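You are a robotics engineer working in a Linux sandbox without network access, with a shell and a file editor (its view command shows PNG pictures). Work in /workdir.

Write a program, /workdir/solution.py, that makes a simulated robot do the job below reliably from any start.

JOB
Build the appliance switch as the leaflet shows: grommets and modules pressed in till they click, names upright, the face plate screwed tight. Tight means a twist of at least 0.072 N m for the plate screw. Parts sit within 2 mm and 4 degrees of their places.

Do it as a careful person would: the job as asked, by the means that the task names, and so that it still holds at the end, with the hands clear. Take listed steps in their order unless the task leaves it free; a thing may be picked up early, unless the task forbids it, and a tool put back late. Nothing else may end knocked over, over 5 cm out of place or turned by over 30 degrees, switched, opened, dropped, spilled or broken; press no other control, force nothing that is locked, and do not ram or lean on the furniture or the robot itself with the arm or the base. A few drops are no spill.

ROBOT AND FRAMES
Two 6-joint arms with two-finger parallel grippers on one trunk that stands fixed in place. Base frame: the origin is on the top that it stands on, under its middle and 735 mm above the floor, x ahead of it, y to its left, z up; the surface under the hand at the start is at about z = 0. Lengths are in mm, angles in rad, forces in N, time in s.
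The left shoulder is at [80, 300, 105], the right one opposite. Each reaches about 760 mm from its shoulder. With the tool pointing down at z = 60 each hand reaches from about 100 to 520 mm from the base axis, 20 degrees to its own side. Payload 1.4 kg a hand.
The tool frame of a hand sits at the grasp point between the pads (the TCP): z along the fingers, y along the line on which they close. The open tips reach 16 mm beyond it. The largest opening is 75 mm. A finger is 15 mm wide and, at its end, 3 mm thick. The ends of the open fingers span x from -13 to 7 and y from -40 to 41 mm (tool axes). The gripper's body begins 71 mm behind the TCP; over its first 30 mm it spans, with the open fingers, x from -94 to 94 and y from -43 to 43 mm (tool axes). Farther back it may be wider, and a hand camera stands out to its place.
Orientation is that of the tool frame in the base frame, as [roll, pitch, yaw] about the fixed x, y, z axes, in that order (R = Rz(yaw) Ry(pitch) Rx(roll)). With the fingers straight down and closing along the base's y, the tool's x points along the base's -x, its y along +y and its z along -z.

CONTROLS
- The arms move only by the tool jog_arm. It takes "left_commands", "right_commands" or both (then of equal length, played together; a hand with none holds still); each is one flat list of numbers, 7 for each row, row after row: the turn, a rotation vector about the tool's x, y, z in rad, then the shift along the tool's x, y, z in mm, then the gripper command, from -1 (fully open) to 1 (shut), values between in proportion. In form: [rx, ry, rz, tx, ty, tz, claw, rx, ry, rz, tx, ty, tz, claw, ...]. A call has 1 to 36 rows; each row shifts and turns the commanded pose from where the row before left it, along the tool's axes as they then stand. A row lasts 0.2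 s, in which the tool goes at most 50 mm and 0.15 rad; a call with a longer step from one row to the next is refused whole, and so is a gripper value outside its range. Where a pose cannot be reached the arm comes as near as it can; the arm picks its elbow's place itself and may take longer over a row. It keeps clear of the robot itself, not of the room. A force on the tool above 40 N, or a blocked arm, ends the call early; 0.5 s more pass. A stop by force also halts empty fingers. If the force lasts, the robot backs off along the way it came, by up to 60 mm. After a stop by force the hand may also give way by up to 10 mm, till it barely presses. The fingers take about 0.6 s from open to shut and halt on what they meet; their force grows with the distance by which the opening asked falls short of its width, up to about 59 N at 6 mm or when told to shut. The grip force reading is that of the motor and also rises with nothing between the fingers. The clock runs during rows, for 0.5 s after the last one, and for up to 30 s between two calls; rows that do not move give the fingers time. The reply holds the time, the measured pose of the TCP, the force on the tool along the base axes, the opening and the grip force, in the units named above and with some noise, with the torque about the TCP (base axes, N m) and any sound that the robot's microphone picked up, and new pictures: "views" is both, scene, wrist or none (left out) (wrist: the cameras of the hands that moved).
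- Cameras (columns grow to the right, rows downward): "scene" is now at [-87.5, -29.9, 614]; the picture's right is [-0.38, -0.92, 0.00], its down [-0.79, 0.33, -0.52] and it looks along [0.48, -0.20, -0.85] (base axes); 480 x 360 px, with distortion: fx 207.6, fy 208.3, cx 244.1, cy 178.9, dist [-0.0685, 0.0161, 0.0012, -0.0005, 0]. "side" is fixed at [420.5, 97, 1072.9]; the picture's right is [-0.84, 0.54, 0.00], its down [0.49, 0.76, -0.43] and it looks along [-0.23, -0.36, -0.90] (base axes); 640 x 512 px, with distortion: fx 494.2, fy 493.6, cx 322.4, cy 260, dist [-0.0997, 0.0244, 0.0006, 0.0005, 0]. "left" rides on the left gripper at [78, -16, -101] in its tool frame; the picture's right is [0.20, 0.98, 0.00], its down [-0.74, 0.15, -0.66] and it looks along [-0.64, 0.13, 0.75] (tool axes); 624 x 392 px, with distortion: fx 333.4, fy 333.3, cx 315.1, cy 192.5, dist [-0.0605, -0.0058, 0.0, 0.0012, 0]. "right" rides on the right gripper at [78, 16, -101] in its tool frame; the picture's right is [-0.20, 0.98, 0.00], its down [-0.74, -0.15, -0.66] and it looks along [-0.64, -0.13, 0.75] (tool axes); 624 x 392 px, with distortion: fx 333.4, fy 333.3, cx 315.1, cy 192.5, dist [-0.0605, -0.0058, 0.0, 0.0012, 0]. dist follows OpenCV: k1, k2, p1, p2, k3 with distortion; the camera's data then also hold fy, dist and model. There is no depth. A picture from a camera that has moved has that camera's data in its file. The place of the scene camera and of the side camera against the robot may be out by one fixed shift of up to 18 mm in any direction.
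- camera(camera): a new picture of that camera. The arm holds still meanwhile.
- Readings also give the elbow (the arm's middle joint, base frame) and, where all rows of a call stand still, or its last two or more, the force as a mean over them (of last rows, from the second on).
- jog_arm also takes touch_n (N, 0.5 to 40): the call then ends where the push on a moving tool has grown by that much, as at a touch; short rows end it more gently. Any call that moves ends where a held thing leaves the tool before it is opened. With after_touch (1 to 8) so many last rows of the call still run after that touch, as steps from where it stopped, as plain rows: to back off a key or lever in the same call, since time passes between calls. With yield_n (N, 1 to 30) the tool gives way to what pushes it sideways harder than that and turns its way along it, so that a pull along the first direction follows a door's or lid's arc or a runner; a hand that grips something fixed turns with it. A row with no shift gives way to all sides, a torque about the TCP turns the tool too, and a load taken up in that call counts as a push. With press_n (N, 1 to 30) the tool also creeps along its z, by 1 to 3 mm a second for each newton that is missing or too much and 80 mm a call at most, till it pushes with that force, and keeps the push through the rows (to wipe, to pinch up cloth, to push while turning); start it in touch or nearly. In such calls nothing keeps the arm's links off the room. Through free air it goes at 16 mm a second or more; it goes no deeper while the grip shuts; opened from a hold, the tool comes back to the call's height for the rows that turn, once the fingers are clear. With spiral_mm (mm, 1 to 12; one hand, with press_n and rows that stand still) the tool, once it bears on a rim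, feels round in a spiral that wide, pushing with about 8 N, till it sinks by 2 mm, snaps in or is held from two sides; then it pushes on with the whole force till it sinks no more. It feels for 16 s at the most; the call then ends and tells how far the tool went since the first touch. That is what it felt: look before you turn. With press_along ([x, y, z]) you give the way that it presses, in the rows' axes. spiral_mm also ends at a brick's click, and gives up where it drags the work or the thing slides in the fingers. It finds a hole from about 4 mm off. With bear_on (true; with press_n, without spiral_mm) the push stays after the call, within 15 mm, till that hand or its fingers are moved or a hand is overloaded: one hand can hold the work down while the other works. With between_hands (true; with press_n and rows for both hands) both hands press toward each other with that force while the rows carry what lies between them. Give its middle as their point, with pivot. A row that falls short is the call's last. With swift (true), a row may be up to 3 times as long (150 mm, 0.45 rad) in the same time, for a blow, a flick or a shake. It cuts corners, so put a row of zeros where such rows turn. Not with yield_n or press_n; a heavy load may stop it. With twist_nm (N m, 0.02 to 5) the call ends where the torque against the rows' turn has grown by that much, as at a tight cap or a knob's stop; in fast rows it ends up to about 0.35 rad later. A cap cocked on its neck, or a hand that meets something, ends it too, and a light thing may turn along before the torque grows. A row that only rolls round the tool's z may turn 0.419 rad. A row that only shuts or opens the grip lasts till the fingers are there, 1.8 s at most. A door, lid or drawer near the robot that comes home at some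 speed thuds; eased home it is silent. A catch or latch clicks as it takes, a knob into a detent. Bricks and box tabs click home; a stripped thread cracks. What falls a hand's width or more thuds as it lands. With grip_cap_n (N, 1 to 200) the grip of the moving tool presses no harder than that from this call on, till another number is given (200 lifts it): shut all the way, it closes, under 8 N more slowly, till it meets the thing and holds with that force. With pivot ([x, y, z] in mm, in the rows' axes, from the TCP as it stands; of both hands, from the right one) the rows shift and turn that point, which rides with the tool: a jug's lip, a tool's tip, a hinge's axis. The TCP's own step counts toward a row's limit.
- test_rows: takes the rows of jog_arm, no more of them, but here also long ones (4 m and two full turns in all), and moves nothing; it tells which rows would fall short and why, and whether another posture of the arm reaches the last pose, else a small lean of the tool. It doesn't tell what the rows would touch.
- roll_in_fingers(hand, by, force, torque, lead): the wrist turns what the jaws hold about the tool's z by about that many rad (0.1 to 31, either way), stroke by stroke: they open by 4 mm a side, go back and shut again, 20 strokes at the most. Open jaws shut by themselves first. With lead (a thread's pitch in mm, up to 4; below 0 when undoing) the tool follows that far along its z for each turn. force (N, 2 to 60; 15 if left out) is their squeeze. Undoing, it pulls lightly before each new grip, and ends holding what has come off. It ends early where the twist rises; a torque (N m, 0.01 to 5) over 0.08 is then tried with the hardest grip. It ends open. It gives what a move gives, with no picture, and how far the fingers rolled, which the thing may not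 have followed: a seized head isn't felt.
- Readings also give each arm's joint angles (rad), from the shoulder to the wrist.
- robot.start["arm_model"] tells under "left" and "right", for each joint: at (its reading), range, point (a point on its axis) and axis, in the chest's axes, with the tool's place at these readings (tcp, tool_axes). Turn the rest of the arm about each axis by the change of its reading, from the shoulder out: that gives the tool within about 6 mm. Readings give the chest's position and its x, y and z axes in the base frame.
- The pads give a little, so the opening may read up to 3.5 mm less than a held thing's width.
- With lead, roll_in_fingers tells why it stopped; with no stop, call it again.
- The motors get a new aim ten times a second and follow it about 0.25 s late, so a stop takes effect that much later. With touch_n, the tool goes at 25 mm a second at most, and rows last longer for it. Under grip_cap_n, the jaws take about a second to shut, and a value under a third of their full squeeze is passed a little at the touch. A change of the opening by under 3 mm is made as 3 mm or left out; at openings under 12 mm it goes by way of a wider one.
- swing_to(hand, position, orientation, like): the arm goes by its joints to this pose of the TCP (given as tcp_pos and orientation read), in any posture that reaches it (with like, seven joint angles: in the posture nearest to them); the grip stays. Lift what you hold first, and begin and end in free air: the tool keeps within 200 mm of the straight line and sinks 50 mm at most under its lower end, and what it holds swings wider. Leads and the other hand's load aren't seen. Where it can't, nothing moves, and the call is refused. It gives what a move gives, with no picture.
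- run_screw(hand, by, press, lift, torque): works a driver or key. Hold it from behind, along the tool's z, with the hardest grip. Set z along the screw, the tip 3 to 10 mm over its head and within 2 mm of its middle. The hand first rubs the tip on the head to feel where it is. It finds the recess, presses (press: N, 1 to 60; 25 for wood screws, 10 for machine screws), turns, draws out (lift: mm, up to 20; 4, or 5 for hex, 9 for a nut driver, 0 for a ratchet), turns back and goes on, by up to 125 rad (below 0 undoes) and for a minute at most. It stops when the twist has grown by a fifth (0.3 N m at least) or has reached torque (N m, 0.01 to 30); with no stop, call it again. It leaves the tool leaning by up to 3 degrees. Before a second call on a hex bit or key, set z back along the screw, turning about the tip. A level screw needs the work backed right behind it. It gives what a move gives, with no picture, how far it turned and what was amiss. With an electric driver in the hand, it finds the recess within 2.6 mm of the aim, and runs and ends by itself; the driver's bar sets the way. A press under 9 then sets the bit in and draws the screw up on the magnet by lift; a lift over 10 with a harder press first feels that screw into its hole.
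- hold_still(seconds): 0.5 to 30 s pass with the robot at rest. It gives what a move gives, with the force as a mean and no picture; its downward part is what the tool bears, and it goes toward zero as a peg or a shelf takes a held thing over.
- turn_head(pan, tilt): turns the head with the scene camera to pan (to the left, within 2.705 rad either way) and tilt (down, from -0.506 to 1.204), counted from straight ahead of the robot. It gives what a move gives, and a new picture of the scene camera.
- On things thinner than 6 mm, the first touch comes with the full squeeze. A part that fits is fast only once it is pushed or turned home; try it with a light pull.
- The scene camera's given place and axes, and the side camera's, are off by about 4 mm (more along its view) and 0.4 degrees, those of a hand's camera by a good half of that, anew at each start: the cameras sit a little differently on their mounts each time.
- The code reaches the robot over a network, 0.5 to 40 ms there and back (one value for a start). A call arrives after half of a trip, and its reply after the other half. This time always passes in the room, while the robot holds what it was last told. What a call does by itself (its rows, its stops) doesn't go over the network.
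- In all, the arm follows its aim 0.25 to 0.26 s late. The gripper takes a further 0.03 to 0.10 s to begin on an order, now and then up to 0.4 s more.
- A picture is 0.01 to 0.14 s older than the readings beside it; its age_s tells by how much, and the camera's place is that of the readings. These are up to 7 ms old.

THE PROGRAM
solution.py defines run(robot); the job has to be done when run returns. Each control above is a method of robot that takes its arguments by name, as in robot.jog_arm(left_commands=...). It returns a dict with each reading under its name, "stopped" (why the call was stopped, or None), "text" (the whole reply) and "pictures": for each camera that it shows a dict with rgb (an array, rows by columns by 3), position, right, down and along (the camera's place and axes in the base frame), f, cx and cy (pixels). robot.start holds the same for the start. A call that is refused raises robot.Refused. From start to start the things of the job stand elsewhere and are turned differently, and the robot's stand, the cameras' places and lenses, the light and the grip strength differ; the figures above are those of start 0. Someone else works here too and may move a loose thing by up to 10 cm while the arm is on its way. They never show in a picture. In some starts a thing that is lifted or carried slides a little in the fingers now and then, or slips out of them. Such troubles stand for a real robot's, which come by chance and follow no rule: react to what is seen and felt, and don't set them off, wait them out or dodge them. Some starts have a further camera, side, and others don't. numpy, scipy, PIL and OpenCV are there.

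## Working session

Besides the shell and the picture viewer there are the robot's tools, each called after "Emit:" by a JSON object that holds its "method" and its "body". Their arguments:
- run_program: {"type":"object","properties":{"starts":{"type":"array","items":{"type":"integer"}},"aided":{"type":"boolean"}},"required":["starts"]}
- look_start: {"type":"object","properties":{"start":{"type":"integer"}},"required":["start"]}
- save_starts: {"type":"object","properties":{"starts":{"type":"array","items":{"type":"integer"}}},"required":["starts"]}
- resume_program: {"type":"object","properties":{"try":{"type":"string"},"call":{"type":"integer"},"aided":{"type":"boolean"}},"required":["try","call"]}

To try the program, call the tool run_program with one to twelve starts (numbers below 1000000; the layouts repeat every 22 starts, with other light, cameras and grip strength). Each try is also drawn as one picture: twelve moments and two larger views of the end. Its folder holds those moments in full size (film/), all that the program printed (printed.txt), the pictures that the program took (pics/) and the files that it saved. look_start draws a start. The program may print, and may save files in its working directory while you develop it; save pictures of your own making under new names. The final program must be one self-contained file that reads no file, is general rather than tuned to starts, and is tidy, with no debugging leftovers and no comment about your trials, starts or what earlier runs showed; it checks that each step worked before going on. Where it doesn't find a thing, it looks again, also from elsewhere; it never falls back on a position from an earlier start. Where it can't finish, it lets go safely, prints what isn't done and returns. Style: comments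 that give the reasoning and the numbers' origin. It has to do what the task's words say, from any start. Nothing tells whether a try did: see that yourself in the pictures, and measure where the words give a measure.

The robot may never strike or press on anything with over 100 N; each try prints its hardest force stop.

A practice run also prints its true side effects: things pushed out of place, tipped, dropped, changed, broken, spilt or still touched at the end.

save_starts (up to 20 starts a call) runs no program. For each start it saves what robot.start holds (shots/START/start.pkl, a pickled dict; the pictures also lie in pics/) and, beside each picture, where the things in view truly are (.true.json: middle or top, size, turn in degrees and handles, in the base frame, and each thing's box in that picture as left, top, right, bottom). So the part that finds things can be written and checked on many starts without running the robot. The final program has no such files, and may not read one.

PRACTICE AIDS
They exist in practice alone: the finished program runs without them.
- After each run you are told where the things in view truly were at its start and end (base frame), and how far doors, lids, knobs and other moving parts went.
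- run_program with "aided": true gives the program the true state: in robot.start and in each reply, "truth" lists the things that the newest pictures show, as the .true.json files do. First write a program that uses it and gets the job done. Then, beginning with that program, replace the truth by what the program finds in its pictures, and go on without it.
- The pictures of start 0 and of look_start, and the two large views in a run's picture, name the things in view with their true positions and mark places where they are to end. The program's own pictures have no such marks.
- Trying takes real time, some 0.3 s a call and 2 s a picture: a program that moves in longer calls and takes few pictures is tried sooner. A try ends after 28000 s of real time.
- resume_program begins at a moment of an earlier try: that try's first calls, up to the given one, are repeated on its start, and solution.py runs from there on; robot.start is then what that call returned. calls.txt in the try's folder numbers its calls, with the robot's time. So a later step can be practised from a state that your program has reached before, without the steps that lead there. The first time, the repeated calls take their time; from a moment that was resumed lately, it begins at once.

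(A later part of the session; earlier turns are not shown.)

Emit:
{"method": "run_program", "body": {"starts": [152,153,154,155,156,157,158,159,160,161,162,163], "aided": false}}

```text
start 152: the program ran to its end; ended at 1165 s after 644 calls; force stops 0; side effects: none; picture: runs/061_start152/film.png
truly, at the start (base frame, mm): grid yoke middle [175.0, -88.0, 22.0], turned -90.0 degrees; grid yoke middle [253.0, -89.0, 22.0], turned -90.0 degrees; face plate middle [380.0, -90.0, 22.0], turned -90.0 degrees; cable grommet middle [429.0, -449.0, 8.0], turned -112.0 degrees; cable grommet middle [425.0, -506.0, 8.0], turned -115.0 degrees; oven switch module middle [187.0, -419.0, 17.0], turned -90.0 degrees; hob switch module middle [182.0, -543.0, 17.0], turned -102.0 degrees; hood switch module middle [302.0, -652.0, 17.0], turned -104.0 degrees; boiling tap switch module middle [233.0, -470.0, 17.0], turned -90.0 degrees; fridge switch module middle [143.0, -593.0, 17.0], turned -107.0 degrees; freezer switch module middle [308.0, -516.0, 17.0], turned -104.0 degrees; dishwasher switch module middle [117.0, -418.0, 17.0], turned -105.0 degrees; wine cooler switch module middle [305.0, -440.0, 17.0], turned -94.0 degrees; leg socket middle [356.0, 243.0, 28.0], turned -90.0 degrees; levelling foot middle [465.0, 243.0, 21.0], turned -90.0 degrees; socket block middle [310.0, 243.0, 9.0], turned -90.0 degrees
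truly, at the end (base frame, mm): grid yoke middle [323.0, -295.0, 52.0], turned -90.0 degrees; grid yoke middle [387.0, -295.0, 52.0], turned -90.0 degrees; face plate middle [380.0, -90.0, 22.0], turned -90.0 degrees; cable grommet middle [367.0, -323.0, 23.0], turned 26.0 degrees; cable grommet middle [367.0, -267.0, 23.0], turned 157.0 degrees; oven switch module middle [187.0, -419.0, 17.0], turned -90.0 degrees; hob switch module middle [182.0, -543.0, 17.0], turned -102.0 degrees; hood switch module middle [302.0, -652.0, 17.0], turned -104.0 degrees; boiling tap switch module middle [201.0, -516.0, 12.0], turned -103.0 degrees; fridge switch module middle [143.0, -593.0, 17.0], turned -107.0 degrees; freezer switch module middle [308.0, -516.0, 17.0], turned -104.0 degrees; dishwasher switch module middle [117.0, -418.0, 17.0], turned -105.0 degrees; wine cooler switch module middle [305.0, -440.0, 17.0], turned -94.0 degrees; leg socket middle [356.0, 243.0, 28.0], turned -90.0 degrees; levelling foot middle [465.0, 243.0, 21.0], turned -90.0 degrees; socket block middle [310.0, 243.0, 9.0], turned -90.0 degrees
truly, parts that move: way bar (green end pushed in: it drives in; red: o slides from -5 (shut) to 5 (open) mm: 5 at the start, 5 to 5 on the way, 5 at the end; electric cross screwdriver shaft turns from 0 (shut) to 360 (open) degrees: -0 at the start, -0 to -0 on the way, -0 at the end
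left grommet: the grommet is not where it was seen
tap module: stopped in row 4 (right hand): the held thing left the tool; the commanded pose is now the measured one
tap module: no module is to be found
tap module: no module is to be found
tap module: no module is to be found
tap module: no module is to be found
tap module: no module is to be found
tap module: no module is to be found
tap module: no module is to be found
tap module: no module is to be found
tap module: no module is to be found
tap module: no module is to be found
tap module: no module is to be found
Stopped: tap module: given up. Not done: tap module, hood module, hob module, oven module, wine module, dishes module, freezer module, fridge module, face plate, left screw, right screw, tightening.

start 153: the program ran to its end; ended at 1837 s after 964 calls; force stops 0; side effects: none; picture: runs/061_start153/film.png
truly, at the start (base frame, mm): grid yoke middle [128.0, -94.0, 22.0], turned -87.0 degrees; grid yoke middle [206.0, -90.0, 22.0], turned -87.0 degrees; face plate middle [333.0, -83.0, 22.0], turned -87.0 degrees; cable grommet middle [415.0, -440.0, 8.0], turned -94.0 degrees; cable grommet middle [420.0, -524.0, 8.0], turned -67.0 degrees; oven switch module middle [339.0, -512.0, 17.0], turned -87.0 degrees; hob switch module middle [157.0, -478.0, 17.0], turned -86.0 degrees; hood switch module middle [341.0, -658.0, 17.0], turned -100.0 degrees; boiling tap switch module middle [163.0, -405.0, 17.0], turned -68.0 degrees; fridge switch module middle [190.0, -560.0, 17.0], turned -107.0 degrees; freezer switch module middle [273.0, -575.0, 17.0], turned -103.0 degrees; dishwasher switch module middle [244.0, -473.0, 17.0], turned -58.0 degrees; wine cooler switch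 module middle [335.0, -463.0, 17.0], turned -80.0 degrees; leg socket middle [356.0, 243.0, 28.0], turned -90.0 degrees; levelling foot middle [465.0, 243.0, 21.0], turned -90.0 degrees; socket block middle [310.0, 243.0, 9.0], turned -90.0 degrees
truly, at the end (base frame, mm): grid yoke middle [321.0, -294.0, 52.0], turned -90.0 degrees; grid yoke middle [385.0, -294.0, 52.0], turned -90.0 degrees; face plate middle [353.0, -294.0, 64.0], turned -90.0 degrees; cable grommet middle [365.0, -266.0, 23.0], turned -154.0 degrees; cable grommet middle [365.0, -322.0, 23.0], turned 51.0 degrees; oven switch module middle [385.0, -253.0, 55.0], turned -90.0 degrees; hob switch module middle [385.0, -280.0, 56.0], turned -90.0 degrees; hood switch module middle [385.0, -307.0, 56.0], turned -91.0 degrees; boiling tap switch module middle [386.0, -334.0, 55.0], turned -90.0 degrees; fridge switch module middle [321.0, -253.0, 56.0], turned -90.0 degrees; freezer switch module middle [321.0, -280.0, 56.0], turned -90.0 degrees; dishwasher switch module middle [321.0, -307.0, 56.0], turned -91.0 degrees; wine cooler switch module middle [321.0, -334.0, 55.0], turned -90.0 degrees; leg socket middle [356.0, 243.0, 28.0], turned -90.0 degrees; levelling foot middle [465.0, 243.0, 21.0], turned -90.0 degrees; socket block middle [310.0, 243.0, 9.0], turned -90.0 degrees
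truly, parts that move: way bar (green end pushed in: it drives in; red: o slides from -5 (shut) to 5 (open) mm: 5 at the start, 5 to 5 on the way, 5 at the end; electric cross screwdriver shaft turns from 0 (shut) to 360 (open) degrees: -0 at the start, -0 to -0 on the way, -0 at the end
The switch is built.

start 154: the program ran to its end; ended at 1933 s after 1004 calls; force stops 0; side effects: none; picture: runs/061_start154/film.png
truly, at the start (base frame, mm): grid yoke middle [147.0, -56.0, 22.0], turned -100.0 degrees; grid yoke middle [224.0, -70.0, 22.0], turned -100.0 degrees; face plate middle [349.0, -92.0, 22.0], turned -100.0 degrees; cable grommet middle [335.0, -464.0, 8.0], turned -77.0 degrees; cable grommet middle [274.0, -518.0, 8.0], turned -63.0 degrees; oven switch module middle [326.0, -525.0, 17.0], turned -88.0 degrees; hob switch module middle [182.0, -574.0, 17.0], turned -104.0 degrees; hood switch module middle [322.0, -610.0, 17.0], turned -99.0 degrees; boiling tap switch module middle [181.0, -350.0, 17.0], turned -89.0 degrees; fridge switch module middle [234.0, -668.0, 17.0], turned -106.0 degrees; freezer switch module middle [253.0, -584.0, 17.0], turned -104.0 degrees; dishwasher switch module middle [178.0, -419.0, 17.0], turned -100.0 degrees; wine cooler switch module middle [255.0, -462.0, 17.0], turned -103.0 degrees; leg socket middle [356.0, 243.0, 28.0], turned -90.0 degrees; levelling foot middle [465.0, 243.0, 21.0], turned -90.0 degrees; socket block middle [310.0, 243.0, 9.0], turned -90.0 degrees
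truly, at the end (base frame, mm): grid yoke middle [321.0, -294.0, 52.0], turned -90.0 degrees; grid yoke middle [385.0, -294.0, 52.0], turned -90.0 degrees; face plate middle [353.0, -294.0, 64.0], turned -90.0 degrees; cable grommet middle [365.0, -266.0, 23.0], turned -136.0 degrees; cable grommet middle [365.0, -322.0, 23.0], turned 57.0 degrees; oven switch module middle [385.0, -253.0, 56.0], turned -90.0 degrees; hob switch module middle [385.0, -280.0, 56.0], turned -90.0 degrees; hood switch module middle [385.0, -307.0, 56.0], turned -90.0 degrees; boiling tap switch module middle [385.0, -334.0, 56.0], turned -90.0 degrees; fridge switch module middle [321.0, -253.0, 56.0], turned -91.0 degrees; freezer switch module middle [321.0, -280.0, 56.0], turned -91.0 degrees; dishwasher switch module middle [321.0, -307.0, 56.0], turned -90.0 degrees; wine cooler switch module middle [321.0, -334.0, 55.0], turned -90.0 degrees; leg socket middle [356.0, 243.0, 28.0], turned -90.0 degrees; levelling foot middle [465.0, 243.0, 21.0], turned -90.0 degrees; socket block middle [310.0, 243.0, 9.0], turned -90.0 degrees
truly, parts that move: way bar (green end pushed in: it drives in; red: o slides from -5 (shut) to 5 (open) mm: 5 at the start, 5 to 5 on the way, 5 at the end; electric cross screwdriver shaft turns from 0 (shut) to 360 (open) degrees: -0 at the start, -0 to -0 on the way, -0 at the end
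The switch is built.

start 155: the program ran to its end; ended at 2059 s after 1086 calls; force stops 0; side effects: none; picture: runs/061_start155/film.png
truly, at the start (base frame, mm): grid yoke middle [234.0, -94.0, 22.0], turned -91.0 degrees; grid yoke middle [312.0, -96.0, 22.0], turned -91.0 degrees; face plate middle [439.0, -99.0, 22.0], turned -91.0 degrees; cable grommet middle [363.0, -447.0, 8.0], turned -115.0 degrees; cable grommet middle [390.0, -538.0, 8.0], turned -60.0 degrees; oven switch module middle [304.0, -522.0, 17.0], turned -82.0 degrees; hob switch module middle [170.0, -509.0, 17.0], turned -85.0 degrees; hood switch module middle [340.0, -665.0, 17.0], turned -89.0 degrees; boiling tap switch module middle [193.0, -451.0, 17.0], turned -56.0 degrees; fridge switch module middle [112.0, -559.0, 17.0], turned -108.0 degrees; freezer switch module middle [325.0, -614.0, 17.0], turned -70.0 degrees; dishwasher switch module middle [243.0, -533.0, 17.0], turned -92.0 degrees; wine cooler switch module middle [272.0, -456.0, 17.0], turned -85.0 degrees; leg socket middle [356.0, 243.0, 28.0], turned -90.0 degrees; levelling foot middle [465.0, 243.0, 21.0], turned -90.0 degrees; socket block middle [310.0, 243.0, 9.0], turned -90.0 degrees
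truly, at the end (base frame, mm): grid yoke middle [322.0, -294.0, 52.0], turned -90.0 degrees; grid yoke middle [386.0, -294.0, 52.0], turned -90.0 degrees; face plate middle [354.0, -294.0, 64.0], turned -90.0 degrees; cable grommet middle [366.0, -266.0, 23.0], turned -175.0 degrees; cable grommet middle [366.0, -322.0, 23.0], turned -1.0 degrees; oven switch module middle [386.0, -253.0, 56.0], turned -90.0 degrees; hob switch module middle [386.0, -280.0, 55.0], turned -90.0 degrees; hood switch module middle [386.0, -307.0, 56.0], turned -90.0 degrees; boiling tap switch module middle [386.0, -334.0, 56.0], turned -90.0 degrees; fridge switch module middle [322.0, -254.0, 56.0], turned -90.0 degrees; freezer switch module middle [322.0, -281.0, 56.0], turned -91.0 degrees; dishwasher switch module middle [322.0, -308.0, 56.0], turned -90.0 degrees; wine cooler switch module middle [322.0, -335.0, 55.0], turned -90.0 degrees; leg socket middle [356.0, 243.0, 28.0], turned -90.0 degrees; levelling foot middle [465.0, 243.0, 21.0], turned -90.0 degrees; socket block middle [310.0, 243.0, 9.0], turned -90.0 degrees
truly, parts that move: way bar (green end pushed in: it drives in; red: o slides from -5 (shut) to 5 (open) mm: 5 at the start, 5 to 5 on the way, 5 at the end; electric cross screwdriver shaft turns from 0 (shut) to 360 (open) degrees: -0 at the start, -0 to -0 on the way, -0 at the end
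right grommet: the grommet is not where it was seen
face plate: the face plate is not where it was seen
The switch is built.

start 156: the program ran to its end; ended at 1956 s after 1001 calls; force stops 0; side effects: none; picture: runs/061_start156/film.png
truly, at the start (base frame, mm): grid yoke middle [231.0, -61.0, 22.0], turned -95.0 degrees; grid yoke middle [309.0, -68.0, 22.0], turned -95.0 degrees; face plate middle [435.0, -80.0, 22.0], turned -95.0 degrees; cable grommet middle [355.0, -454.0, 8.0], turned -118.0 degrees; cable grommet middle [367.0, -529.0, 8.0], turned -89.0 degrees; oven switch module middle [299.0, -499.0, 17.0], turned -99.0 degrees; hob switch module middle [178.0, -482.0, 17.0], turned -104.0 degrees; hood switch module middle [368.0, -639.0, 17.0], turned -69.0 degrees; boiling tap switch module middle [192.0, -431.0, 17.0], turned -118.0 degrees; fridge switch module middle [193.0, -596.0, 17.0], turned -104.0 degrees; freezer switch module middle [259.0, -594.0, 17.0], turned -90.0 degrees; dishwasher switch module middle [237.0, -515.0, 17.0], turned -95.0 degrees; wine cooler switch module middle [297.0, -453.0, 17.0], turned -85.0 degrees; leg socket middle [356.0, 243.0, 28.0], turned -90.0 degrees; levelling foot middle [465.0, 243.0, 21.0], turned -90.0 degrees; socket block middle [310.0, 243.0, 9.0], turned -90.0 degrees
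truly, at the end (base frame, mm): grid yoke middle [322.0, -288.0, 52.0], turned -90.0 degrees; grid yoke middle [386.0, -288.0, 52.0], turned -90.0 degrees; face plate middle [354.0, -288.0, 64.0], turned -90.0 degrees; cable grommet middle [366.0, -260.0, 23.0], turned -178.0 degrees; cable grommet middle [366.0, -316.0, 23.0], turned 92.0 degrees; oven switch module middle [386.0, -248.0, 55.0], turned -90.0 degrees; hob switch module middle [386.0, -275.0, 56.0], turned -91.0 degrees; hood switch module middle [386.0, -302.0, 55.0], turned -91.0 degrees; boiling tap switch module middle [386.0, -329.0, 56.0], turned -90.0 degrees; fridge switch module middle [322.0, -248.0, 56.0], turned -90.0 degrees; freezer switch module middle [322.0, -275.0, 56.0], turned -91.0 degrees; dishwasher switch module middle [322.0, -302.0, 56.0], turned -91.0 degrees; wine cooler switch module middle [322.0, -329.0, 56.0], turned -90.0 degrees; leg socket middle [356.0, 243.0, 28.0], turned -90.0 degrees; levelling foot middle [465.0, 243.0, 21.0], turned -90.0 degrees; socket block middle [310.0, 243.0, 9.0], turned -90.0 degrees
truly, parts that move: way bar (green end pushed in: it drives in; red: o slides from -5 (shut) to 5 (open) mm: 5 at the start, 5 to 5 on the way, 5 at the end; electric cross screwdriver shaft turns from 0 (shut) to 360 (open) degrees: -0 at the start, -0 to -0 on the way, -0 at the end
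left screw: the screw has jumped out again
The switch is built.

start 157: the program ran to its end; ended at 2054 s after 1055 calls; force stops 0; side effects: none; picture: runs/061_start157/film.png
truly, at the start (base frame, mm): grid yoke middle [191.0, -59.0, 22.0], turned -93.0 degrees; grid yoke middle [269.0, -62.0, 22.0], turned -93.0 degrees; face plate middle [396.0, -68.0, 22.0], turned -93.0 degrees; cable grommet middle [372.0, -468.0, 8.0], turned -104.0 degrees; cable grommet middle [320.0, -558.0, 8.0], turned -120.0 degrees; oven switch module middle [313.0, -498.0, 17.0], turned -99.0 degrees; hob switch module middle [175.0, -574.0, 17.0], turned -96.0 degrees; hood switch module middle [390.0, -597.0, 17.0], turned -104.0 degrees; boiling tap switch module middle [196.0, -400.0, 17.0], turned -58.0 degrees; fridge switch module middle [254.0, -661.0, 17.0], turned -87.0 degrees; freezer switch module middle [204.0, -453.0, 17.0], turned -106.0 degrees; dishwasher switch module middle [172.0, -513.0, 17.0], turned -125.0 degrees; wine cooler switch module middle [318.0, -447.0, 17.0], turned -78.0 degrees; leg socket middle [356.0, 243.0, 28.0], turned -90.0 degrees; levelling foot middle [465.0, 243.0, 21.0], turned -90.0 degrees; socket block middle [310.0, 243.0, 9.0], turned -90.0 degrees
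truly, at the end (base frame, mm): grid yoke middle [322.0, -294.0, 52.0], turned -90.0 degrees; grid yoke middle [386.0, -294.0, 52.0], turned -90.0 degrees; face plate middle [354.0, -294.0, 64.0], turned -91.0 degrees; cable grommet middle [365.0, -266.0, 23.0], turned -164.0 degrees; cable grommet middle [365.0, -322.0, 23.0], turned 30.0 degrees; oven switch module middle [386.0, -253.0, 56.0], turned -90.0 degrees; hob switch module middle [386.0, -280.0, 56.0], turned -90.0 degrees; hood switch module middle [386.0, -307.0, 56.0], turned -90.0 degrees; boiling tap switch module middle [386.0, -334.0, 56.0], turned -90.0 degrees; fridge switch module middle [322.0, -253.0, 56.0], turned -91.0 degrees; freezer switch module middle [322.0, -280.0, 56.0], turned -90.0 degrees; dishwasher switch module middle [322.0, -307.0, 56.0], turned -90.0 degrees; wine cooler switch module middle [321.0, -334.0, 56.0], turned -90.0 degrees; leg socket middle [356.0, 243.0, 28.0], turned -90.0 degrees; levelling foot middle [465.0, 243.0, 21.0], turned -90.0 degrees; socket block middle [310.0, 243.0, 9.0], turned -90.0 degrees
truly, parts that move: way bar (green end pushed in: it drives in; red: o slides from -5 (shut) to 5 (open) mm: 5 at the start, 5 to 5 on the way, 5 at the end
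The switch is built.

start 158: the program ran to its end; ended at 1898 s after 965 calls; force stops 0; side effects: none; picture: runs/061_start158/film.png
truly, at the start (base frame, mm): grid yoke middle [157.0, -119.0, 22.0], turned -82.0 degrees; grid yoke middle [234.0, -109.0, 22.0], turned -82.0 degrees; face plate middle [360.0, -91.0, 22.0], turned -82.0 degrees; cable grommet middle [390.0, -454.0, 8.0], turned -69.0 degrees; cable grommet middle [379.0, -519.0, 8.0], turned -90.0 degrees; oven switch module middle [329.0, -518.0, 17.0], turned -103.0 degrees; hob switch module middle [154.0, -497.0, 17.0], turned -74.0 degrees; hood switch module middle [398.0, -641.0, 17.0], turned -88.0 degrees; boiling tap switch module middle [189.0, -418.0, 17.0], turned -124.0 degrees; fridge switch module middle [242.0, -577.0, 17.0], turned -85.0 degrees; freezer switch module middle [358.0, -586.0, 17.0], turned -66.0 degrees; dishwasher switch module middle [250.0, -451.0, 17.0], turned -87.0 degrees; wine cooler switch module middle [322.0, -449.0, 17.0], turned -100.0 degrees; leg socket middle [356.0, 243.0, 28.0], turned -90.0 degrees; levelling foot middle [465.0, 243.0, 21.0], turned -90.0 degrees; socket block middle [310.0, 243.0, 9.0], turned -90.0 degrees
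truly, at the end (base frame, mm): grid yoke middle [322.0, -294.0, 52.0], turned -90.0 degrees; grid yoke middle [386.0, -294.0, 52.0], turned -90.0 degrees; face plate middle [354.0, -295.0, 64.0], turned -90.0 degrees; cable grommet middle [366.0, -266.0, 23.0], turned -129.0 degrees; cable grommet middle [366.0, -322.0, 23.0], turned 31.0 degrees; oven switch module middle [386.0, -253.0, 56.0], turned -90.0 degrees; hob switch module middle [386.0, -280.0, 56.0], turned -90.0 degrees; hood switch module middle [386.0, -307.0, 56.0], turned -90.0 degrees; boiling tap switch module middle [386.0, -334.0, 56.0], turned -90.0 degrees; fridge switch module middle [322.0, -254.0, 56.0], turned -91.0 degrees; freezer switch module middle [322.0, -281.0, 56.0], turned -91.0 degrees; dishwasher switch module middle [322.0, -308.0, 56.0], turned -90.0 degrees; wine cooler switch module middle [322.0, -335.0, 56.0], turned -90.0 degrees; leg socket middle [356.0, 243.0, 28.0], turned -90.0 degrees; levelling foot middle [465.0, 243.0, 21.0], turned -90.0 degrees; socket block middle [310.0, 243.0, 9.0], turned -90.0 degrees
truly, parts that move: way bar (green end pushed in: it drives in; red: o slides from -5 (shut) to 5 (open) mm: 5 at the start, 5 to 5 on the way, 5 at the end; electric cross screwdriver shaft turns from 0 (shut) to 360 (open) degrees: -0 at the start, -0 to -0 on the way, -0 at the end
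The switch is built.

start 159: the program ran to its end; ended at 1791 s after 928 calls; force stops 0; side effects: none; picture: runs/061_start159/film.png
truly, at the start (base frame, mm): grid yoke middle [165.0, -57.0, 22.0], turned -98.0 degrees; grid yoke middle [242.0, -69.0, 22.0], turned -98.0 degrees; face plate middle [368.0, -87.0, 22.0], turned -98.0 degrees; cable grommet middle [353.0, -442.0, 8.0], turned -98.0 degrees; cable grommet middle [398.0, -478.0, 8.0], turned -100.0 degrees; oven switch module middle [339.0, -499.0, 17.0], turned -96.0 degrees; hob switch module middle [142.0, -494.0, 17.0], turned -90.0 degrees; hood switch module middle [360.0, -675.0, 17.0], turned -99.0 degrees; boiling tap switch module middle [169.0, -426.0, 17.0], turned -109.0 degrees; fridge switch module middle [302.0, -640.0, 17.0], turned -98.0 degrees; freezer switch module middle [317.0, -578.0, 17.0], turned -75.0 degrees; dishwasher switch module middle [252.0, -548.0, 17.0], turned -69.0 degrees; wine cooler switch module middle [293.0, -448.0, 17.0], turned -78.0 degrees; leg socket middle [356.0, 243.0, 28.0], turned -90.0 degrees; levelling foot middle [465.0, 243.0, 21.0], turned -90.0 degrees; socket block middle [310.0, 243.0, 9.0], turned -90.0 degrees
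truly, at the end (base frame, mm): grid yoke middle [321.0, -294.0, 52.0], turned -90.0 degrees; grid yoke middle [385.0, -294.0, 52.0], turned -90.0 degrees; face plate middle [353.0, -294.0, 64.0], turned -90.0 degrees; cable grommet middle [365.0, -266.0, 23.0], turned -159.0 degrees; cable grommet middle [365.0, -322.0, 23.0], turned 19.0 degrees; oven switch module middle [384.0, -253.0, 56.0], turned -90.0 degrees; hob switch module middle [385.0, -280.0, 56.0], turned -90.0 degrees; hood switch module middle [385.0, -307.0, 56.0], turned -90.0 degrees; boiling tap switch module middle [385.0, -334.0, 56.0], turned -90.0 degrees; fridge switch module middle [321.0, -253.0, 56.0], turned -91.0 degrees; freezer switch module middle [321.0, -280.0, 56.0], turned -91.0 degrees; dishwasher switch module middle [321.0, -307.0, 56.0], turned -91.0 degrees; wine cooler switch module middle [321.0, -334.0, 56.0], turned -90.0 degrees; leg socket middle [356.0, 243.0, 28.0], turned -90.0 degrees; levelling foot middle [465.0, 243.0, 21.0], turned -90.0 degrees; socket block middle [310.0, 243.0, 9.0], turned -90.0 degrees
truly, parts that move: way bar (green end pushed in: it drives in; red: o slides from -5 (shut) to 5 (open) mm: 5 at the start, 5 to 5 on the way, 5 at the end
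The switch is built.

start 160: the program ran to its end; ended at 1904 s after 984 calls; force stops 0; side effects: none; picture: runs/061_start160/film.png
truly, at the start (base frame, mm): grid yoke middle [171.0, -64.0, 22.0], turned -93.0 degrees; grid yoke middle [249.0, -69.0, 22.0], turned -93.0 degrees; face plate middle [375.0, -76.0, 22.0], turned -93.0 degrees; cable grommet middle [402.0, -461.0, 8.0], turned -79.0 degrees; cable grommet middle [384.0, -511.0, 8.0], turned -84.0 degrees; oven switch module middle [386.0, -557.0, 17.0], turned -97.0 degrees; hob switch module middle [121.0, -514.0, 17.0], turned -119.0 degrees; hood switch module middle [211.0, -569.0, 17.0], turned -60.0 degrees; boiling tap switch module middle [163.0, -352.0, 17.0], turned -59.0 degrees; fridge switch module middle [153.0, -590.0, 17.0], turned -91.0 degrees; freezer switch module middle [319.0, -599.0, 17.0], turned -96.0 degrees; dishwasher switch module middle [304.0, -505.0, 17.0], turned -109.0 degrees; wine cooler switch module middle [327.0, -456.0, 17.0], turned -103.0 degrees; leg socket middle [356.0, 243.0, 28.0], turned -90.0 degrees; levelling foot middle [465.0, 243.0, 21.0], turned -90.0 degrees; socket block middle [310.0, 243.0, 9.0], turned -90.0 degrees
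truly, at the end (base frame, mm): grid yoke middle [321.0, -294.0, 52.0], turned -90.0 degrees; grid yoke middle [385.0, -293.0, 52.0], turned -90.0 degrees; face plate middle [353.0, -294.0, 64.0], turned -89.0 degrees; cable grommet middle [365.0, -266.0, 23.0], turned -139.0 degrees; cable grommet middle [365.0, -322.0, 23.0], turned 7.0 degrees; oven switch module middle [385.0, -253.0, 56.0], turned -90.0 degrees; hob switch module middle [385.0, -280.0, 55.0], turned -90.0 degrees; hood switch module middle [385.0, -307.0, 56.0], turned -90.0 degrees; boiling tap switch module middle [385.0, -334.0, 55.0], turned -90.0 degrees; fridge switch module middle [321.0, -253.0, 56.0], turned -90.0 degrees; freezer switch module middle [321.0, -280.0, 56.0], turned -90.0 degrees; dishwasher switch module middle [321.0, -307.0, 56.0], turned -90.0 degrees; wine cooler switch module middle [322.0, -334.0, 55.0], turned -90.0 degrees; leg socket middle [356.0, 243.0, 28.0], turned -90.0 degrees; levelling foot middle [465.0, 243.0, 21.0], turned -90.0 degrees; socket block middle [310.0, 243.0, 9.0], turned -90.0 degrees
truly, parts that move: way bar (green end pushed in: it drives in; red: o slides from -5 (shut) to 5 (open) mm: 5 at the start, 5 to 5 on the way, 5 at the end; electric cross screwdriver shaft turns from 0 (shut) to 360 (open) degrees: -0 at the start, -0 to -0 on the way, -0 at the end
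The switch is built.

start 161: the program ran to its end; ended at 1904 s after 953 calls; force stops 0; side effects: none; picture: runs/061_start161/film.png
truly, at the start (base frame, mm): grid yoke middle [178.0, -97.0, 22.0], turned -87.0 degrees; grid yoke middle [255.0, -92.0, 22.0], turned -87.0 degrees; face plate middle [382.0, -85.0, 22.0], turned -87.0 degrees; cable grommet middle [398.0, -461.0, 8.0], turned -95.0 degrees; cable grommet middle [390.0, -513.0, 8.0], turned -90.0 degrees; oven switch module middle [341.0, -517.0, 17.0], turned -95.0 degrees; hob switch module middle [213.0, -575.0, 17.0], turned -91.0 degrees; hood switch module middle [378.0, -608.0, 17.0], turned -68.0 degrees; boiling tap switch module middle [186.0, -368.0, 17.0], turned -83.0 degrees; fridge switch module middle [272.0, -643.0, 17.0], turned -129.0 degrees; freezer switch module middle [312.0, -590.0, 17.0], turned -95.0 degrees; dishwasher switch module middle [185.0, -501.0, 17.0], turned -100.0 degrees; wine cooler switch module middle [293.0, -457.0, 17.0], turned -73.0 degrees; plate screw middle [454.0, -506.0, 21.0], turned -99.0 degrees; leg socket middle [356.0, 243.0, 28.0], turned -90.0 degrees; levelling foot middle [465.0, 243.0, 21.0], turned -90.0 degrees
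truly, at the end (base frame, mm): grid yoke middle [322.0, -294.0, 52.0], turned -90.0 degrees; grid yoke middle [386.0, -294.0, 52.0], turned -90.0 degrees; face plate middle [353.0, -294.0, 64.0], turned -91.0 degrees; cable grommet middle [366.0, -266.0, 23.0], turned -155.0 degrees; cable grommet middle [365.0, -322.0, 23.0], turned -30.0 degrees; oven switch module middle [386.0, -254.0, 56.0], turned -90.0 degrees; hob switch module middle [386.0, -281.0, 56.0], turned -91.0 degrees; hood switch module middle [386.0, -308.0, 56.0], turned -91.0 degrees; boiling tap switch module middle [386.0, -335.0, 55.0], turned -91.0 degrees; fridge switch module middle [322.0, -254.0, 56.0], turned -91.0 degrees; freezer switch module middle [322.0, -281.0, 56.0], turned -91.0 degrees; dishwasher switch module middle [322.0, -308.0, 56.0], turned -90.0 degrees; wine cooler switch module middle [322.0, -335.0, 55.0], turned -91.0 degrees; plate screw middle [353.0, -354.0, 62.0], turned -122.0 degrees; leg socket middle [356.0, 243.0, 28.0], turned -90.0 degrees; levelling foot middle [465.0, 243.0, 21.0], turned -90.0 degrees
truly, parts that move: way bar (green end pushed in: it drives in; red: o slides from -5 (shut) to 5 (open) mm: 5 at the start, 5 to 5 on the way, 5 at the end; electric cross screwdriver shaft turns from 0 (shut) to 360 (open) degrees: -0 at the start, -0 to -0 on the way, -0 at the end
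The switch is built.

start 162: the program ran to its end; ended at 2220 s after 1116 calls; force stops 0; side effects: none; picture: runs/061_start162/film.png
truly, at the start (base frame, mm): grid yoke middle [214.0, -59.0, 22.0], turned -98.0 degrees; grid yoke middle [291.0, -69.0, 22.0], turned -98.0 degrees; face plate middle [417.0, -86.0, 22.0], turned -98.0 degrees; cable grommet middle [408.0, -469.0, 8.0], turned -92.0 degrees; cable grommet middle [408.0, -520.0, 8.0], turned -114.0 degrees; oven switch module middle [342.0, -519.0, 17.0], turned -84.0 degrees; hob switch module middle [252.0, -569.0, 17.0], turned -63.0 degrees; hood switch module middle [353.0, -667.0, 17.0], turned -121.0 degrees; boiling tap switch module middle [159.0, -365.0, 17.0], turned -84.0 degrees; fridge switch module middle [143.0, -602.0, 17.0], turned -75.0 degrees; freezer switch module middle [399.0, -580.0, 17.0], turned -96.0 degrees; dishwasher switch module middle [179.0, -505.0, 17.0], turned -68.0 degrees; wine cooler switch module middle [297.0, -466.0, 17.0], turned -111.0 degrees; plate screw middle [475.0, -546.0, 21.0], turned -72.0 degrees; leg socket middle [356.0, 243.0, 28.0], turned -90.0 degrees; levelling foot middle [465.0, 243.0, 21.0], turned -90.0 degrees
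truly, at the end (base frame, mm): grid yoke middle [323.0, -301.0, 52.0], turned -89.0 degrees; grid yoke middle [387.0, -300.0, 52.0], turned -89.0 degrees; face plate middle [355.0, -300.0, 64.0], turned -89.0 degrees; cable grommet middle [366.0, -272.0, 23.0], turned -152.0 degrees; cable grommet middle [367.0, -328.0, 23.0], turned 13.0 degrees; oven switch module middle [386.0, -259.0, 56.0], turned -89.0 degrees; hob switch module middle [386.0, -286.0, 56.0], turned -90.0 degrees; hood switch module middle [387.0, -313.0, 56.0], turned -89.0 degrees; boiling tap switch module middle [388.0, -340.0, 56.0], turned -89.0 degrees; fridge switch module middle [323.0, -260.0, 56.0], turned -89.0 degrees; freezer switch module middle [323.0, -287.0, 55.0], turned -89.0 degrees; dishwasher switch module middle [323.0, -314.0, 56.0], turned -89.0 degrees; wine cooler switch module middle [324.0, -341.0, 56.0], turned -89.0 degrees; leg socket middle [356.0, 243.0, 28.0], turned -90.0 degrees; levelling foot middle [465.0, 243.0, 21.0], turned -90.0 degrees; socket block middle [310.0, 243.0, 9.0], turned -90.0 degrees
truly, parts that move: way bar (green end pushed in: it drives in; red: o slides from -5 (shut) to 5 (open) mm: 5 at the start, 5 to 5 on the way, 5 at the end; electric cross screwdriver shaft turns from 0 (shut) to 360 (open) degrees: -0 at the start, -0 to -0 on the way, -0 at the end
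right screw: the screw has jumped out again
The switch is built.

start 163: the program ran to its end; ended at 2045 s after 1102 calls; force stops 0; side effects: none; picture: runs/061_start163/film.png
truly, at the start (base frame, mm): grid yoke middle [187.0, -91.0, 22.0], turned -85.0 degrees; grid yoke middle [265.0, -85.0, 22.0], turned -85.0 degrees; face plate middle [392.0, -75.0, 22.0], turned -85.0 degrees; cable grommet middle [398.0, -441.0, 8.0], turned -86.0 degrees; cable grommet middle [385.0, -495.0, 8.0], turned -86.0 degrees; oven switch module middle [328.0, -517.0, 17.0], turned -104.0 degrees; hob switch module middle [182.0, -582.0, 17.0], turned -113.0 degrees; hood switch module middle [306.0, -639.0, 17.0], turned -106.0 degrees; boiling tap switch module middle [141.0, -389.0, 17.0], turned -84.0 degrees; fridge switch module middle [225.0, -637.0, 17.0], turned -122.0 degrees; freezer switch module middle [295.0, -584.0, 17.0], turned -61.0 degrees; dishwasher switch module middle [176.0, -463.0, 17.0], turned -112.0 degrees; wine cooler switch module middle [278.0, -462.0, 17.0], turned -85.0 degrees; leg socket middle [356.0, 243.0, 28.0], turned -90.0 degrees; levelling foot middle [465.0, 243.0, 21.0], turned -90.0 degrees; socket block middle [310.0, 243.0, 9.0], turned -90.0 degrees
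truly, at the end (base frame, mm): grid yoke middle [321.0, -294.0, 52.0], turned -90.0 degrees; grid yoke middle [385.0, -294.0, 52.0], turned -90.0 degrees; face plate middle [353.0, -294.0, 64.0], turned -90.0 degrees; cable grommet middle [365.0, -266.0, 23.0], turned -144.0 degrees; cable grommet middle [365.0, -322.0, 23.0], turned 35.0 degrees; oven switch module middle [385.0, -253.0, 56.0], turned -91.0 degrees; hob switch module middle [385.0, -280.0, 56.0], turned -90.0 degrees; hood switch module middle [385.0, -307.0, 56.0], turned -91.0 degrees; boiling tap switch module middle [385.0, -334.0, 55.0], turned -90.0 degrees; fridge switch module middle [321.0, -253.0, 56.0], turned -90.0 degrees; freezer switch module middle [321.0, -280.0, 56.0], turned -91.0 degrees; dishwasher switch module middle [321.0, -307.0, 56.0], turned -90.0 degrees; wine cooler switch module middle [321.0, -334.0, 56.0], turned -91.0 degrees; leg socket middle [356.0, 243.0, 28.0], turned -90.0 degrees; levelling foot middle [465.0, 243.0, 21.0], turned -90.0 degrees; socket block middle [310.0, 243.0, 9.0], turned -90.0 degrees
truly, parts that move: way bar (green end pushed in: it drives in; red: o slides from -5 (shut) to 5 (open) mm: 5 at the start, 5 to 5 on the way, 5 at the end; electric cross screwdriver shaft turns from 0 (shut) to 360 (open) degrees: -0 at the start, -0 to -0 on the way, -0 at the end
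The switch is built.
```

```bash
cd /workdir && cat t98.py; ls runs/061_start153 runs/061_start153/film; ls runs/061_start152/pics | wc -l
```

```text
import sys
for d in sys.argv[1:]:
    C=[l.split() for l in open(f'runs/{d}/calls.txt') if l[0].isdigit()]
    C=[(int(c[0]),float(c[1]),c[3]) for c in C]
    D=[(n,t-C[i-1][1] if i else t,k) for i,(n,t,k) in enumerate(C)]
    first=next(i for i,(n,dt,k) in enumerate(D) if i>450 and dt>9.5 and k=='jog_arm' and D[i-1][2]=='jog_arm' and D[i-1][1]<1.6 and D[i+2][2]=='swing_to')
    out=''
    for n,dt,k in D[first-8:]:
        out+= f'\n {n} CAM ' if k=='camera' else ' | ' if k=='swing_to' else f'{dt:.1f} '
    print(d,out)
runs/061_start153:
calls.txt
film
film.png
pics
printed.txt
solution.py

runs/061_start153/film:
00_0s.png
01_58s.png
02_112s.png
03_185s.png
04_293s.png
05_449s.png
06_622s.png
07_814s.png
08_1019s.png
09_1266s.png
10_1559s.png
11_1837s.png
534
```

View /workdir/runs/061_start152/film.png

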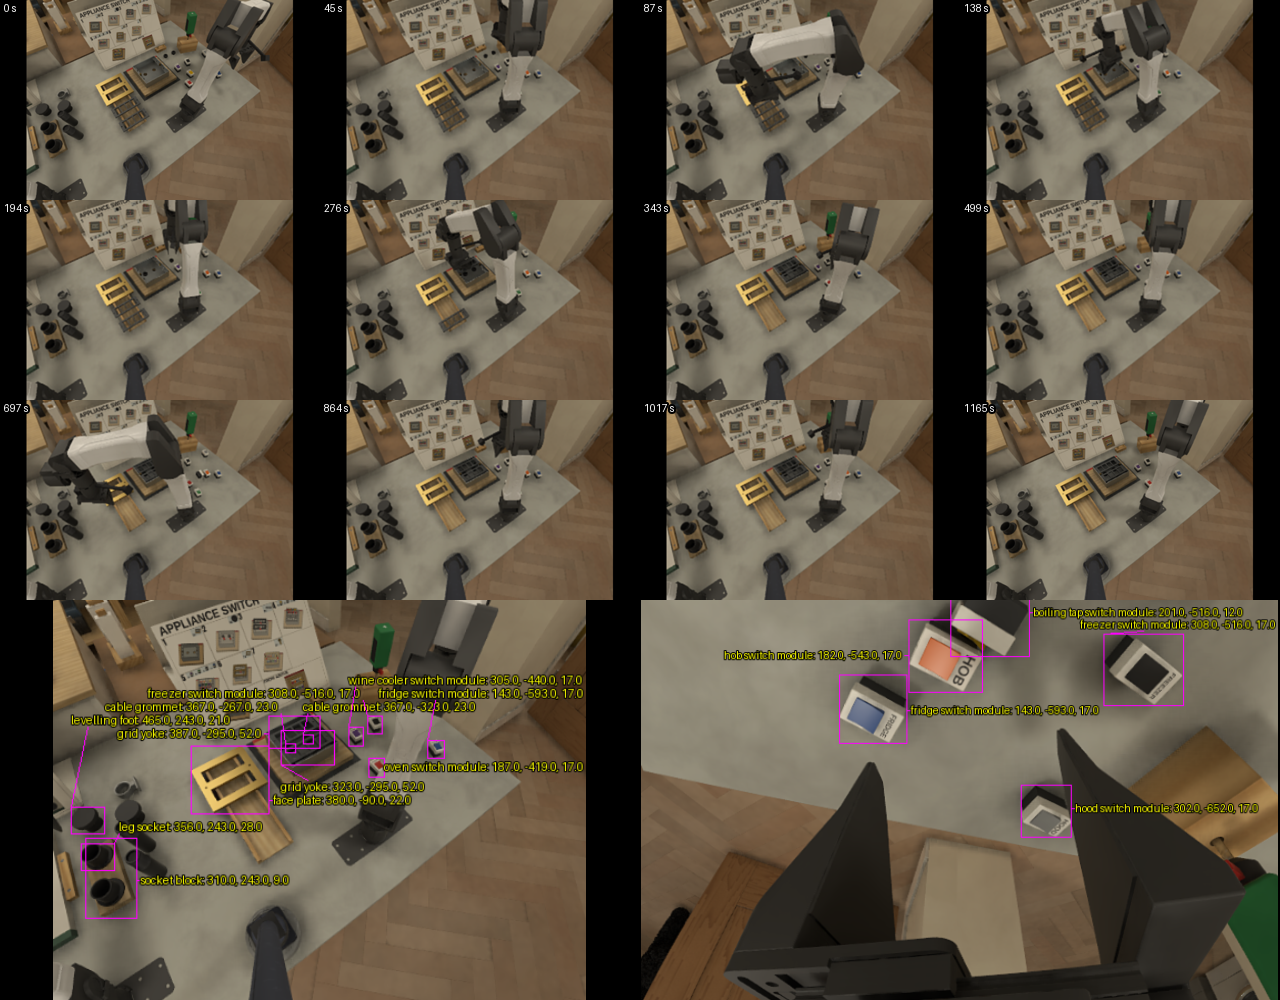

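```bash
cd /workdir && python3 - <<'E'
import cv2,glob,numpy as np
ims=[]
for s in range(153,164):
    f=sorted(glob.glob(f'runs/061_start{s}/film/*.png'))[-1]
    im=cv2.imread(f'runs/061_start{s}/film.png'); print(s,cv2.imread(f).shape,im.shape)
    c=im[690:820,230:400]; c=cv2.resize(c,None,fx=2.3,fy=2.3,interpolation=cv2.INTER_CUBIC)
    im=cv2.imread(f); h,w=im.shape[:2]
    c=im[int(h*.22):int(h*.55),int(w*.36):int(w*.62)]; c=cv2.resize(c,(380,360),interpolation=cv2.INTER_CUBIC)
    cv2.putText(c,str(s),(5,20),0,0.7,(0,255,0),2); ims.append(c)
ims.append(ims[0]*0)
cv2.imwrite('v/a.png',np.vstack([np.hstack(ims[i:i+4]) for i in (0,4,8)]))
E
python3 t98.py 061_start156 061_start162 | cut -c1-900
```

```text
153 (400, 640, 3) (1000, 1280, 3)
154 (400, 640, 3) (1000, 1280, 3)
155 (400, 640, 3) (1000, 1280, 3)
156 (400, 640, 3) (1000, 1280, 3)
157 (400, 640, 3) (1000, 1280, 3)
158 (400, 640, 3) (1000, 1280, 3)
159 (400, 640, 3) (1000, 1280, 3)
160 (400, 640, 3) (1000, 1280, 3)
161 (400, 640, 3) (1000, 1280, 3)
162 (400, 640, 3) (1000, 1280, 3)
163 (400, 640, 3) (1000, 1280, 3)
061_start156  | 1.9 
 652 CAM  | 6.1  | 0.9 0.9 13.1 1.0  | 7.7 1.9  | 0.9 0.9 10.7 0.9  | 7.8 1.9  | 0.9 0.9 11.9 0.9  | 7.7 1.9  | 0.9 0.9 12.0 0.8  | 7.7 1.9  | 0.9 0.9 11.9 0.9 1.1 0.9  | 4.0 
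 696 CAM  | 6.1  | 0.9 0.9 14.0 0.9  | 7.7 1.9  | 0.9 0.9 13.1 0.9  | 7.8 1.9  | 0.9 1.1 10.3 0.9  | 7.7 1.9  | 0.9 0.9 11.2 0.9  | 7.7 1.9  | 0.9 0.9  | 1.0 0.9 11.6 1.1 1.1 0.9  | 3.9 
 743 CAM  | 6.1  | 0.9 0.9  | 0.9 0.9  | 0.9 0.9 12.4 1.2  | 7.7 1.9  | 0.9 1.0 13.1 1.2  | 7.7 2.0  | 0.9 0.9 13.1 1.2  | 7.7 1.9  | 0.9 0.9 11.9 0.9  | 7.7 1.9  | 0.9 0.8 11.6 1.2  | 7.8 1.9  | 0.9 1.1  | 0.9 0.9 12.7 0.9  | 7.8 1.9  | 0.9 0.9 13.5 0.9  | 7.7 2.0  | 0.9 0.9  | 0.9 1.1  | 0.9 0.9 13.1 0.9  | 7.7 1.9  | 0.9 0.9 11.9 0.9  | 7.8 1.9  | 0.9 1.1  | 0.9 0.9 13.1 0.9  | 7.7 1.9  | 0.9 1.1  | 0.9 1.2  | 0.9 1.1  | 0.9 0.9 3.3 1.2  | 3.5  | 0.9 0.9 1.3 0.9  | 2.9  | 0.9 0.9 4.5 0.9 1.1 1.0  | 1.9 
 876 CAM  | 6.2  | 0.9 1.3 12.3 0.9  | 7.8 1.9  | 0.9 0.9 12.7 0.9  | 7.8 1.9  | 0.9 0.9 11.9 0.9  | 7.8 1.9  | 1.0 0.9 13.5 0.9  | 7.8 1.9  | 0.9 0.9 12.3 0.9  | 7.7 1.9  | 0.9 1.1  | 0.9 0.9 12.7 1.2  | 7.8 1.9  | 1.0 0.9 12.3 0.9  | 7.7 2.0  | 0.9 1.1  | 0.9 0.9 11.5 0.9  | 7.8 1.9  | 0.9 1.1  | 0.9 1.1  | 0.9 1.1  | 1.2 1.0  | 0.9 0.9 13.5 0.9  | 7.8 1.8  | 0.9 1.1  | 0.9 1.1  | 0.9 1.1  | 0.9 0.9 9.0 1.2  | 7.1  | 1.0 0.8 2.5 0.9  | 3.2  | 0.9 0.9 4.5 1.2 1.1 0.9  |  | 4.1 
061_start162  | 2.1 
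 738 CAM  | 6.1  | 0.9 0.9 11.9 1.0  | 7.7 1.9  | 0.9 0.9 11.5 1.2  | 7.7 2.0  | 0.9 0.9 14.0 1.2  | 7.8 1.9  | 0.9 1.0 11.5 1.1  | 7.7 1.9  | 0.9 0.9 11.5 1.0 1.1 0.9  | 4.0 
 782 CAM  | 6.2  | 0.9 1.1  | 0.9 0.9 12.4 1.0  | 7.7 2.0  | 0.9 0.9 11.2 1.2  | 7.8 1.9  | 0.9 1.0  | 0.9 0.9 12.8 0.9  | 7.8 1.9  | 0.9 1.1  | 0.9 0.9 12.4 0.9  | 7.8 1.9  | 1.0 1.1  | 0.9 0.9 13.6 0.9 1.1 1.0  | 3.9 
 838 CAM  | 6.1  | 0.9 0.9 12.4 0.9  | 7.8 1.9  | 0.9 1.0 10.7 0.9  | 7.8 1.9  | 0.9 1.1  | 0.9 1.0 11.9 0.9  | 7.7 1.9  | 1.0 0.9 12.7 1.0  | 7.8 1.9  | 0.9 1.1  | 0.9 0.9 12.7 1.0  | 7.7 2.0  | 0.9 0.9 13.2 0.9  | 7.7 2.0  | 0.9 0.9 12.4 1.2  | 7.8 1.9  | 0.9 1.1  | 0.9 1.0 11.9 0.9  | 7.7 1.9  | 1.0 0.9 12.7 1.0  | 7.7 2.0  | 0.9 0.9 10.0 1.0  | 7.7 1.1  | 0.9 1.1  | 0.9 1.2  | 1.0 1.1  | 0.9 1.1  | 0.9 1.0 2.7 0.9  | 3.1  | 0.9 0.9  | 0.9 0.9  | 1.0 1.1  | 0.9 0.9 4.6 1.2 1.1 1.0  | 1.9 
 967 CAM  | 6.1  | 1.0 0.9 12.0 0.9  | 7.8 1.9  | 0.9 1.0 13.1 0.9  | 7.8 1.9  | 0.9 0.9 11.9 0.9  | 7.7 1.9  | 0.9 0.9  | 1.0 0.9 12.3 0.9  | 7.7 2.0  | 0.9 1.1  | 0.9 0.9 12.3 1.0  | 7.7 2.0  | 0.9 1.1  | 0.9 0.9 12.7 0.9  | 7.7 2.0  | 0.9 0.9 10.0 0.9  | 7.8 1.9  | 0.9 1.0  | 0.9 1.1  | 0.9 0.9 12.3 0.9  | 7.7 2.0  | 0.9 1.2  | 0.9 1.1  | 1.0 1.1  | 0.9 1.1  | 0.9 0.9 13.2 1.2  | 7.8 1.9  | 0.9 1.3  | 0.9 1.1  | 0.9 1.1  | 1.0 0.9 9.3 0.9  | 7.2  | 1.0 1.1  | 0.9 1.2  | 0.9 1.1  | 0.9 1.1  | 0.9 1.0  | 0.9 0.9 3.7 0.9  | 3.3  | 1.0 0.9 4.5 0.9 1.2 0.9  |  | 4.2 
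```

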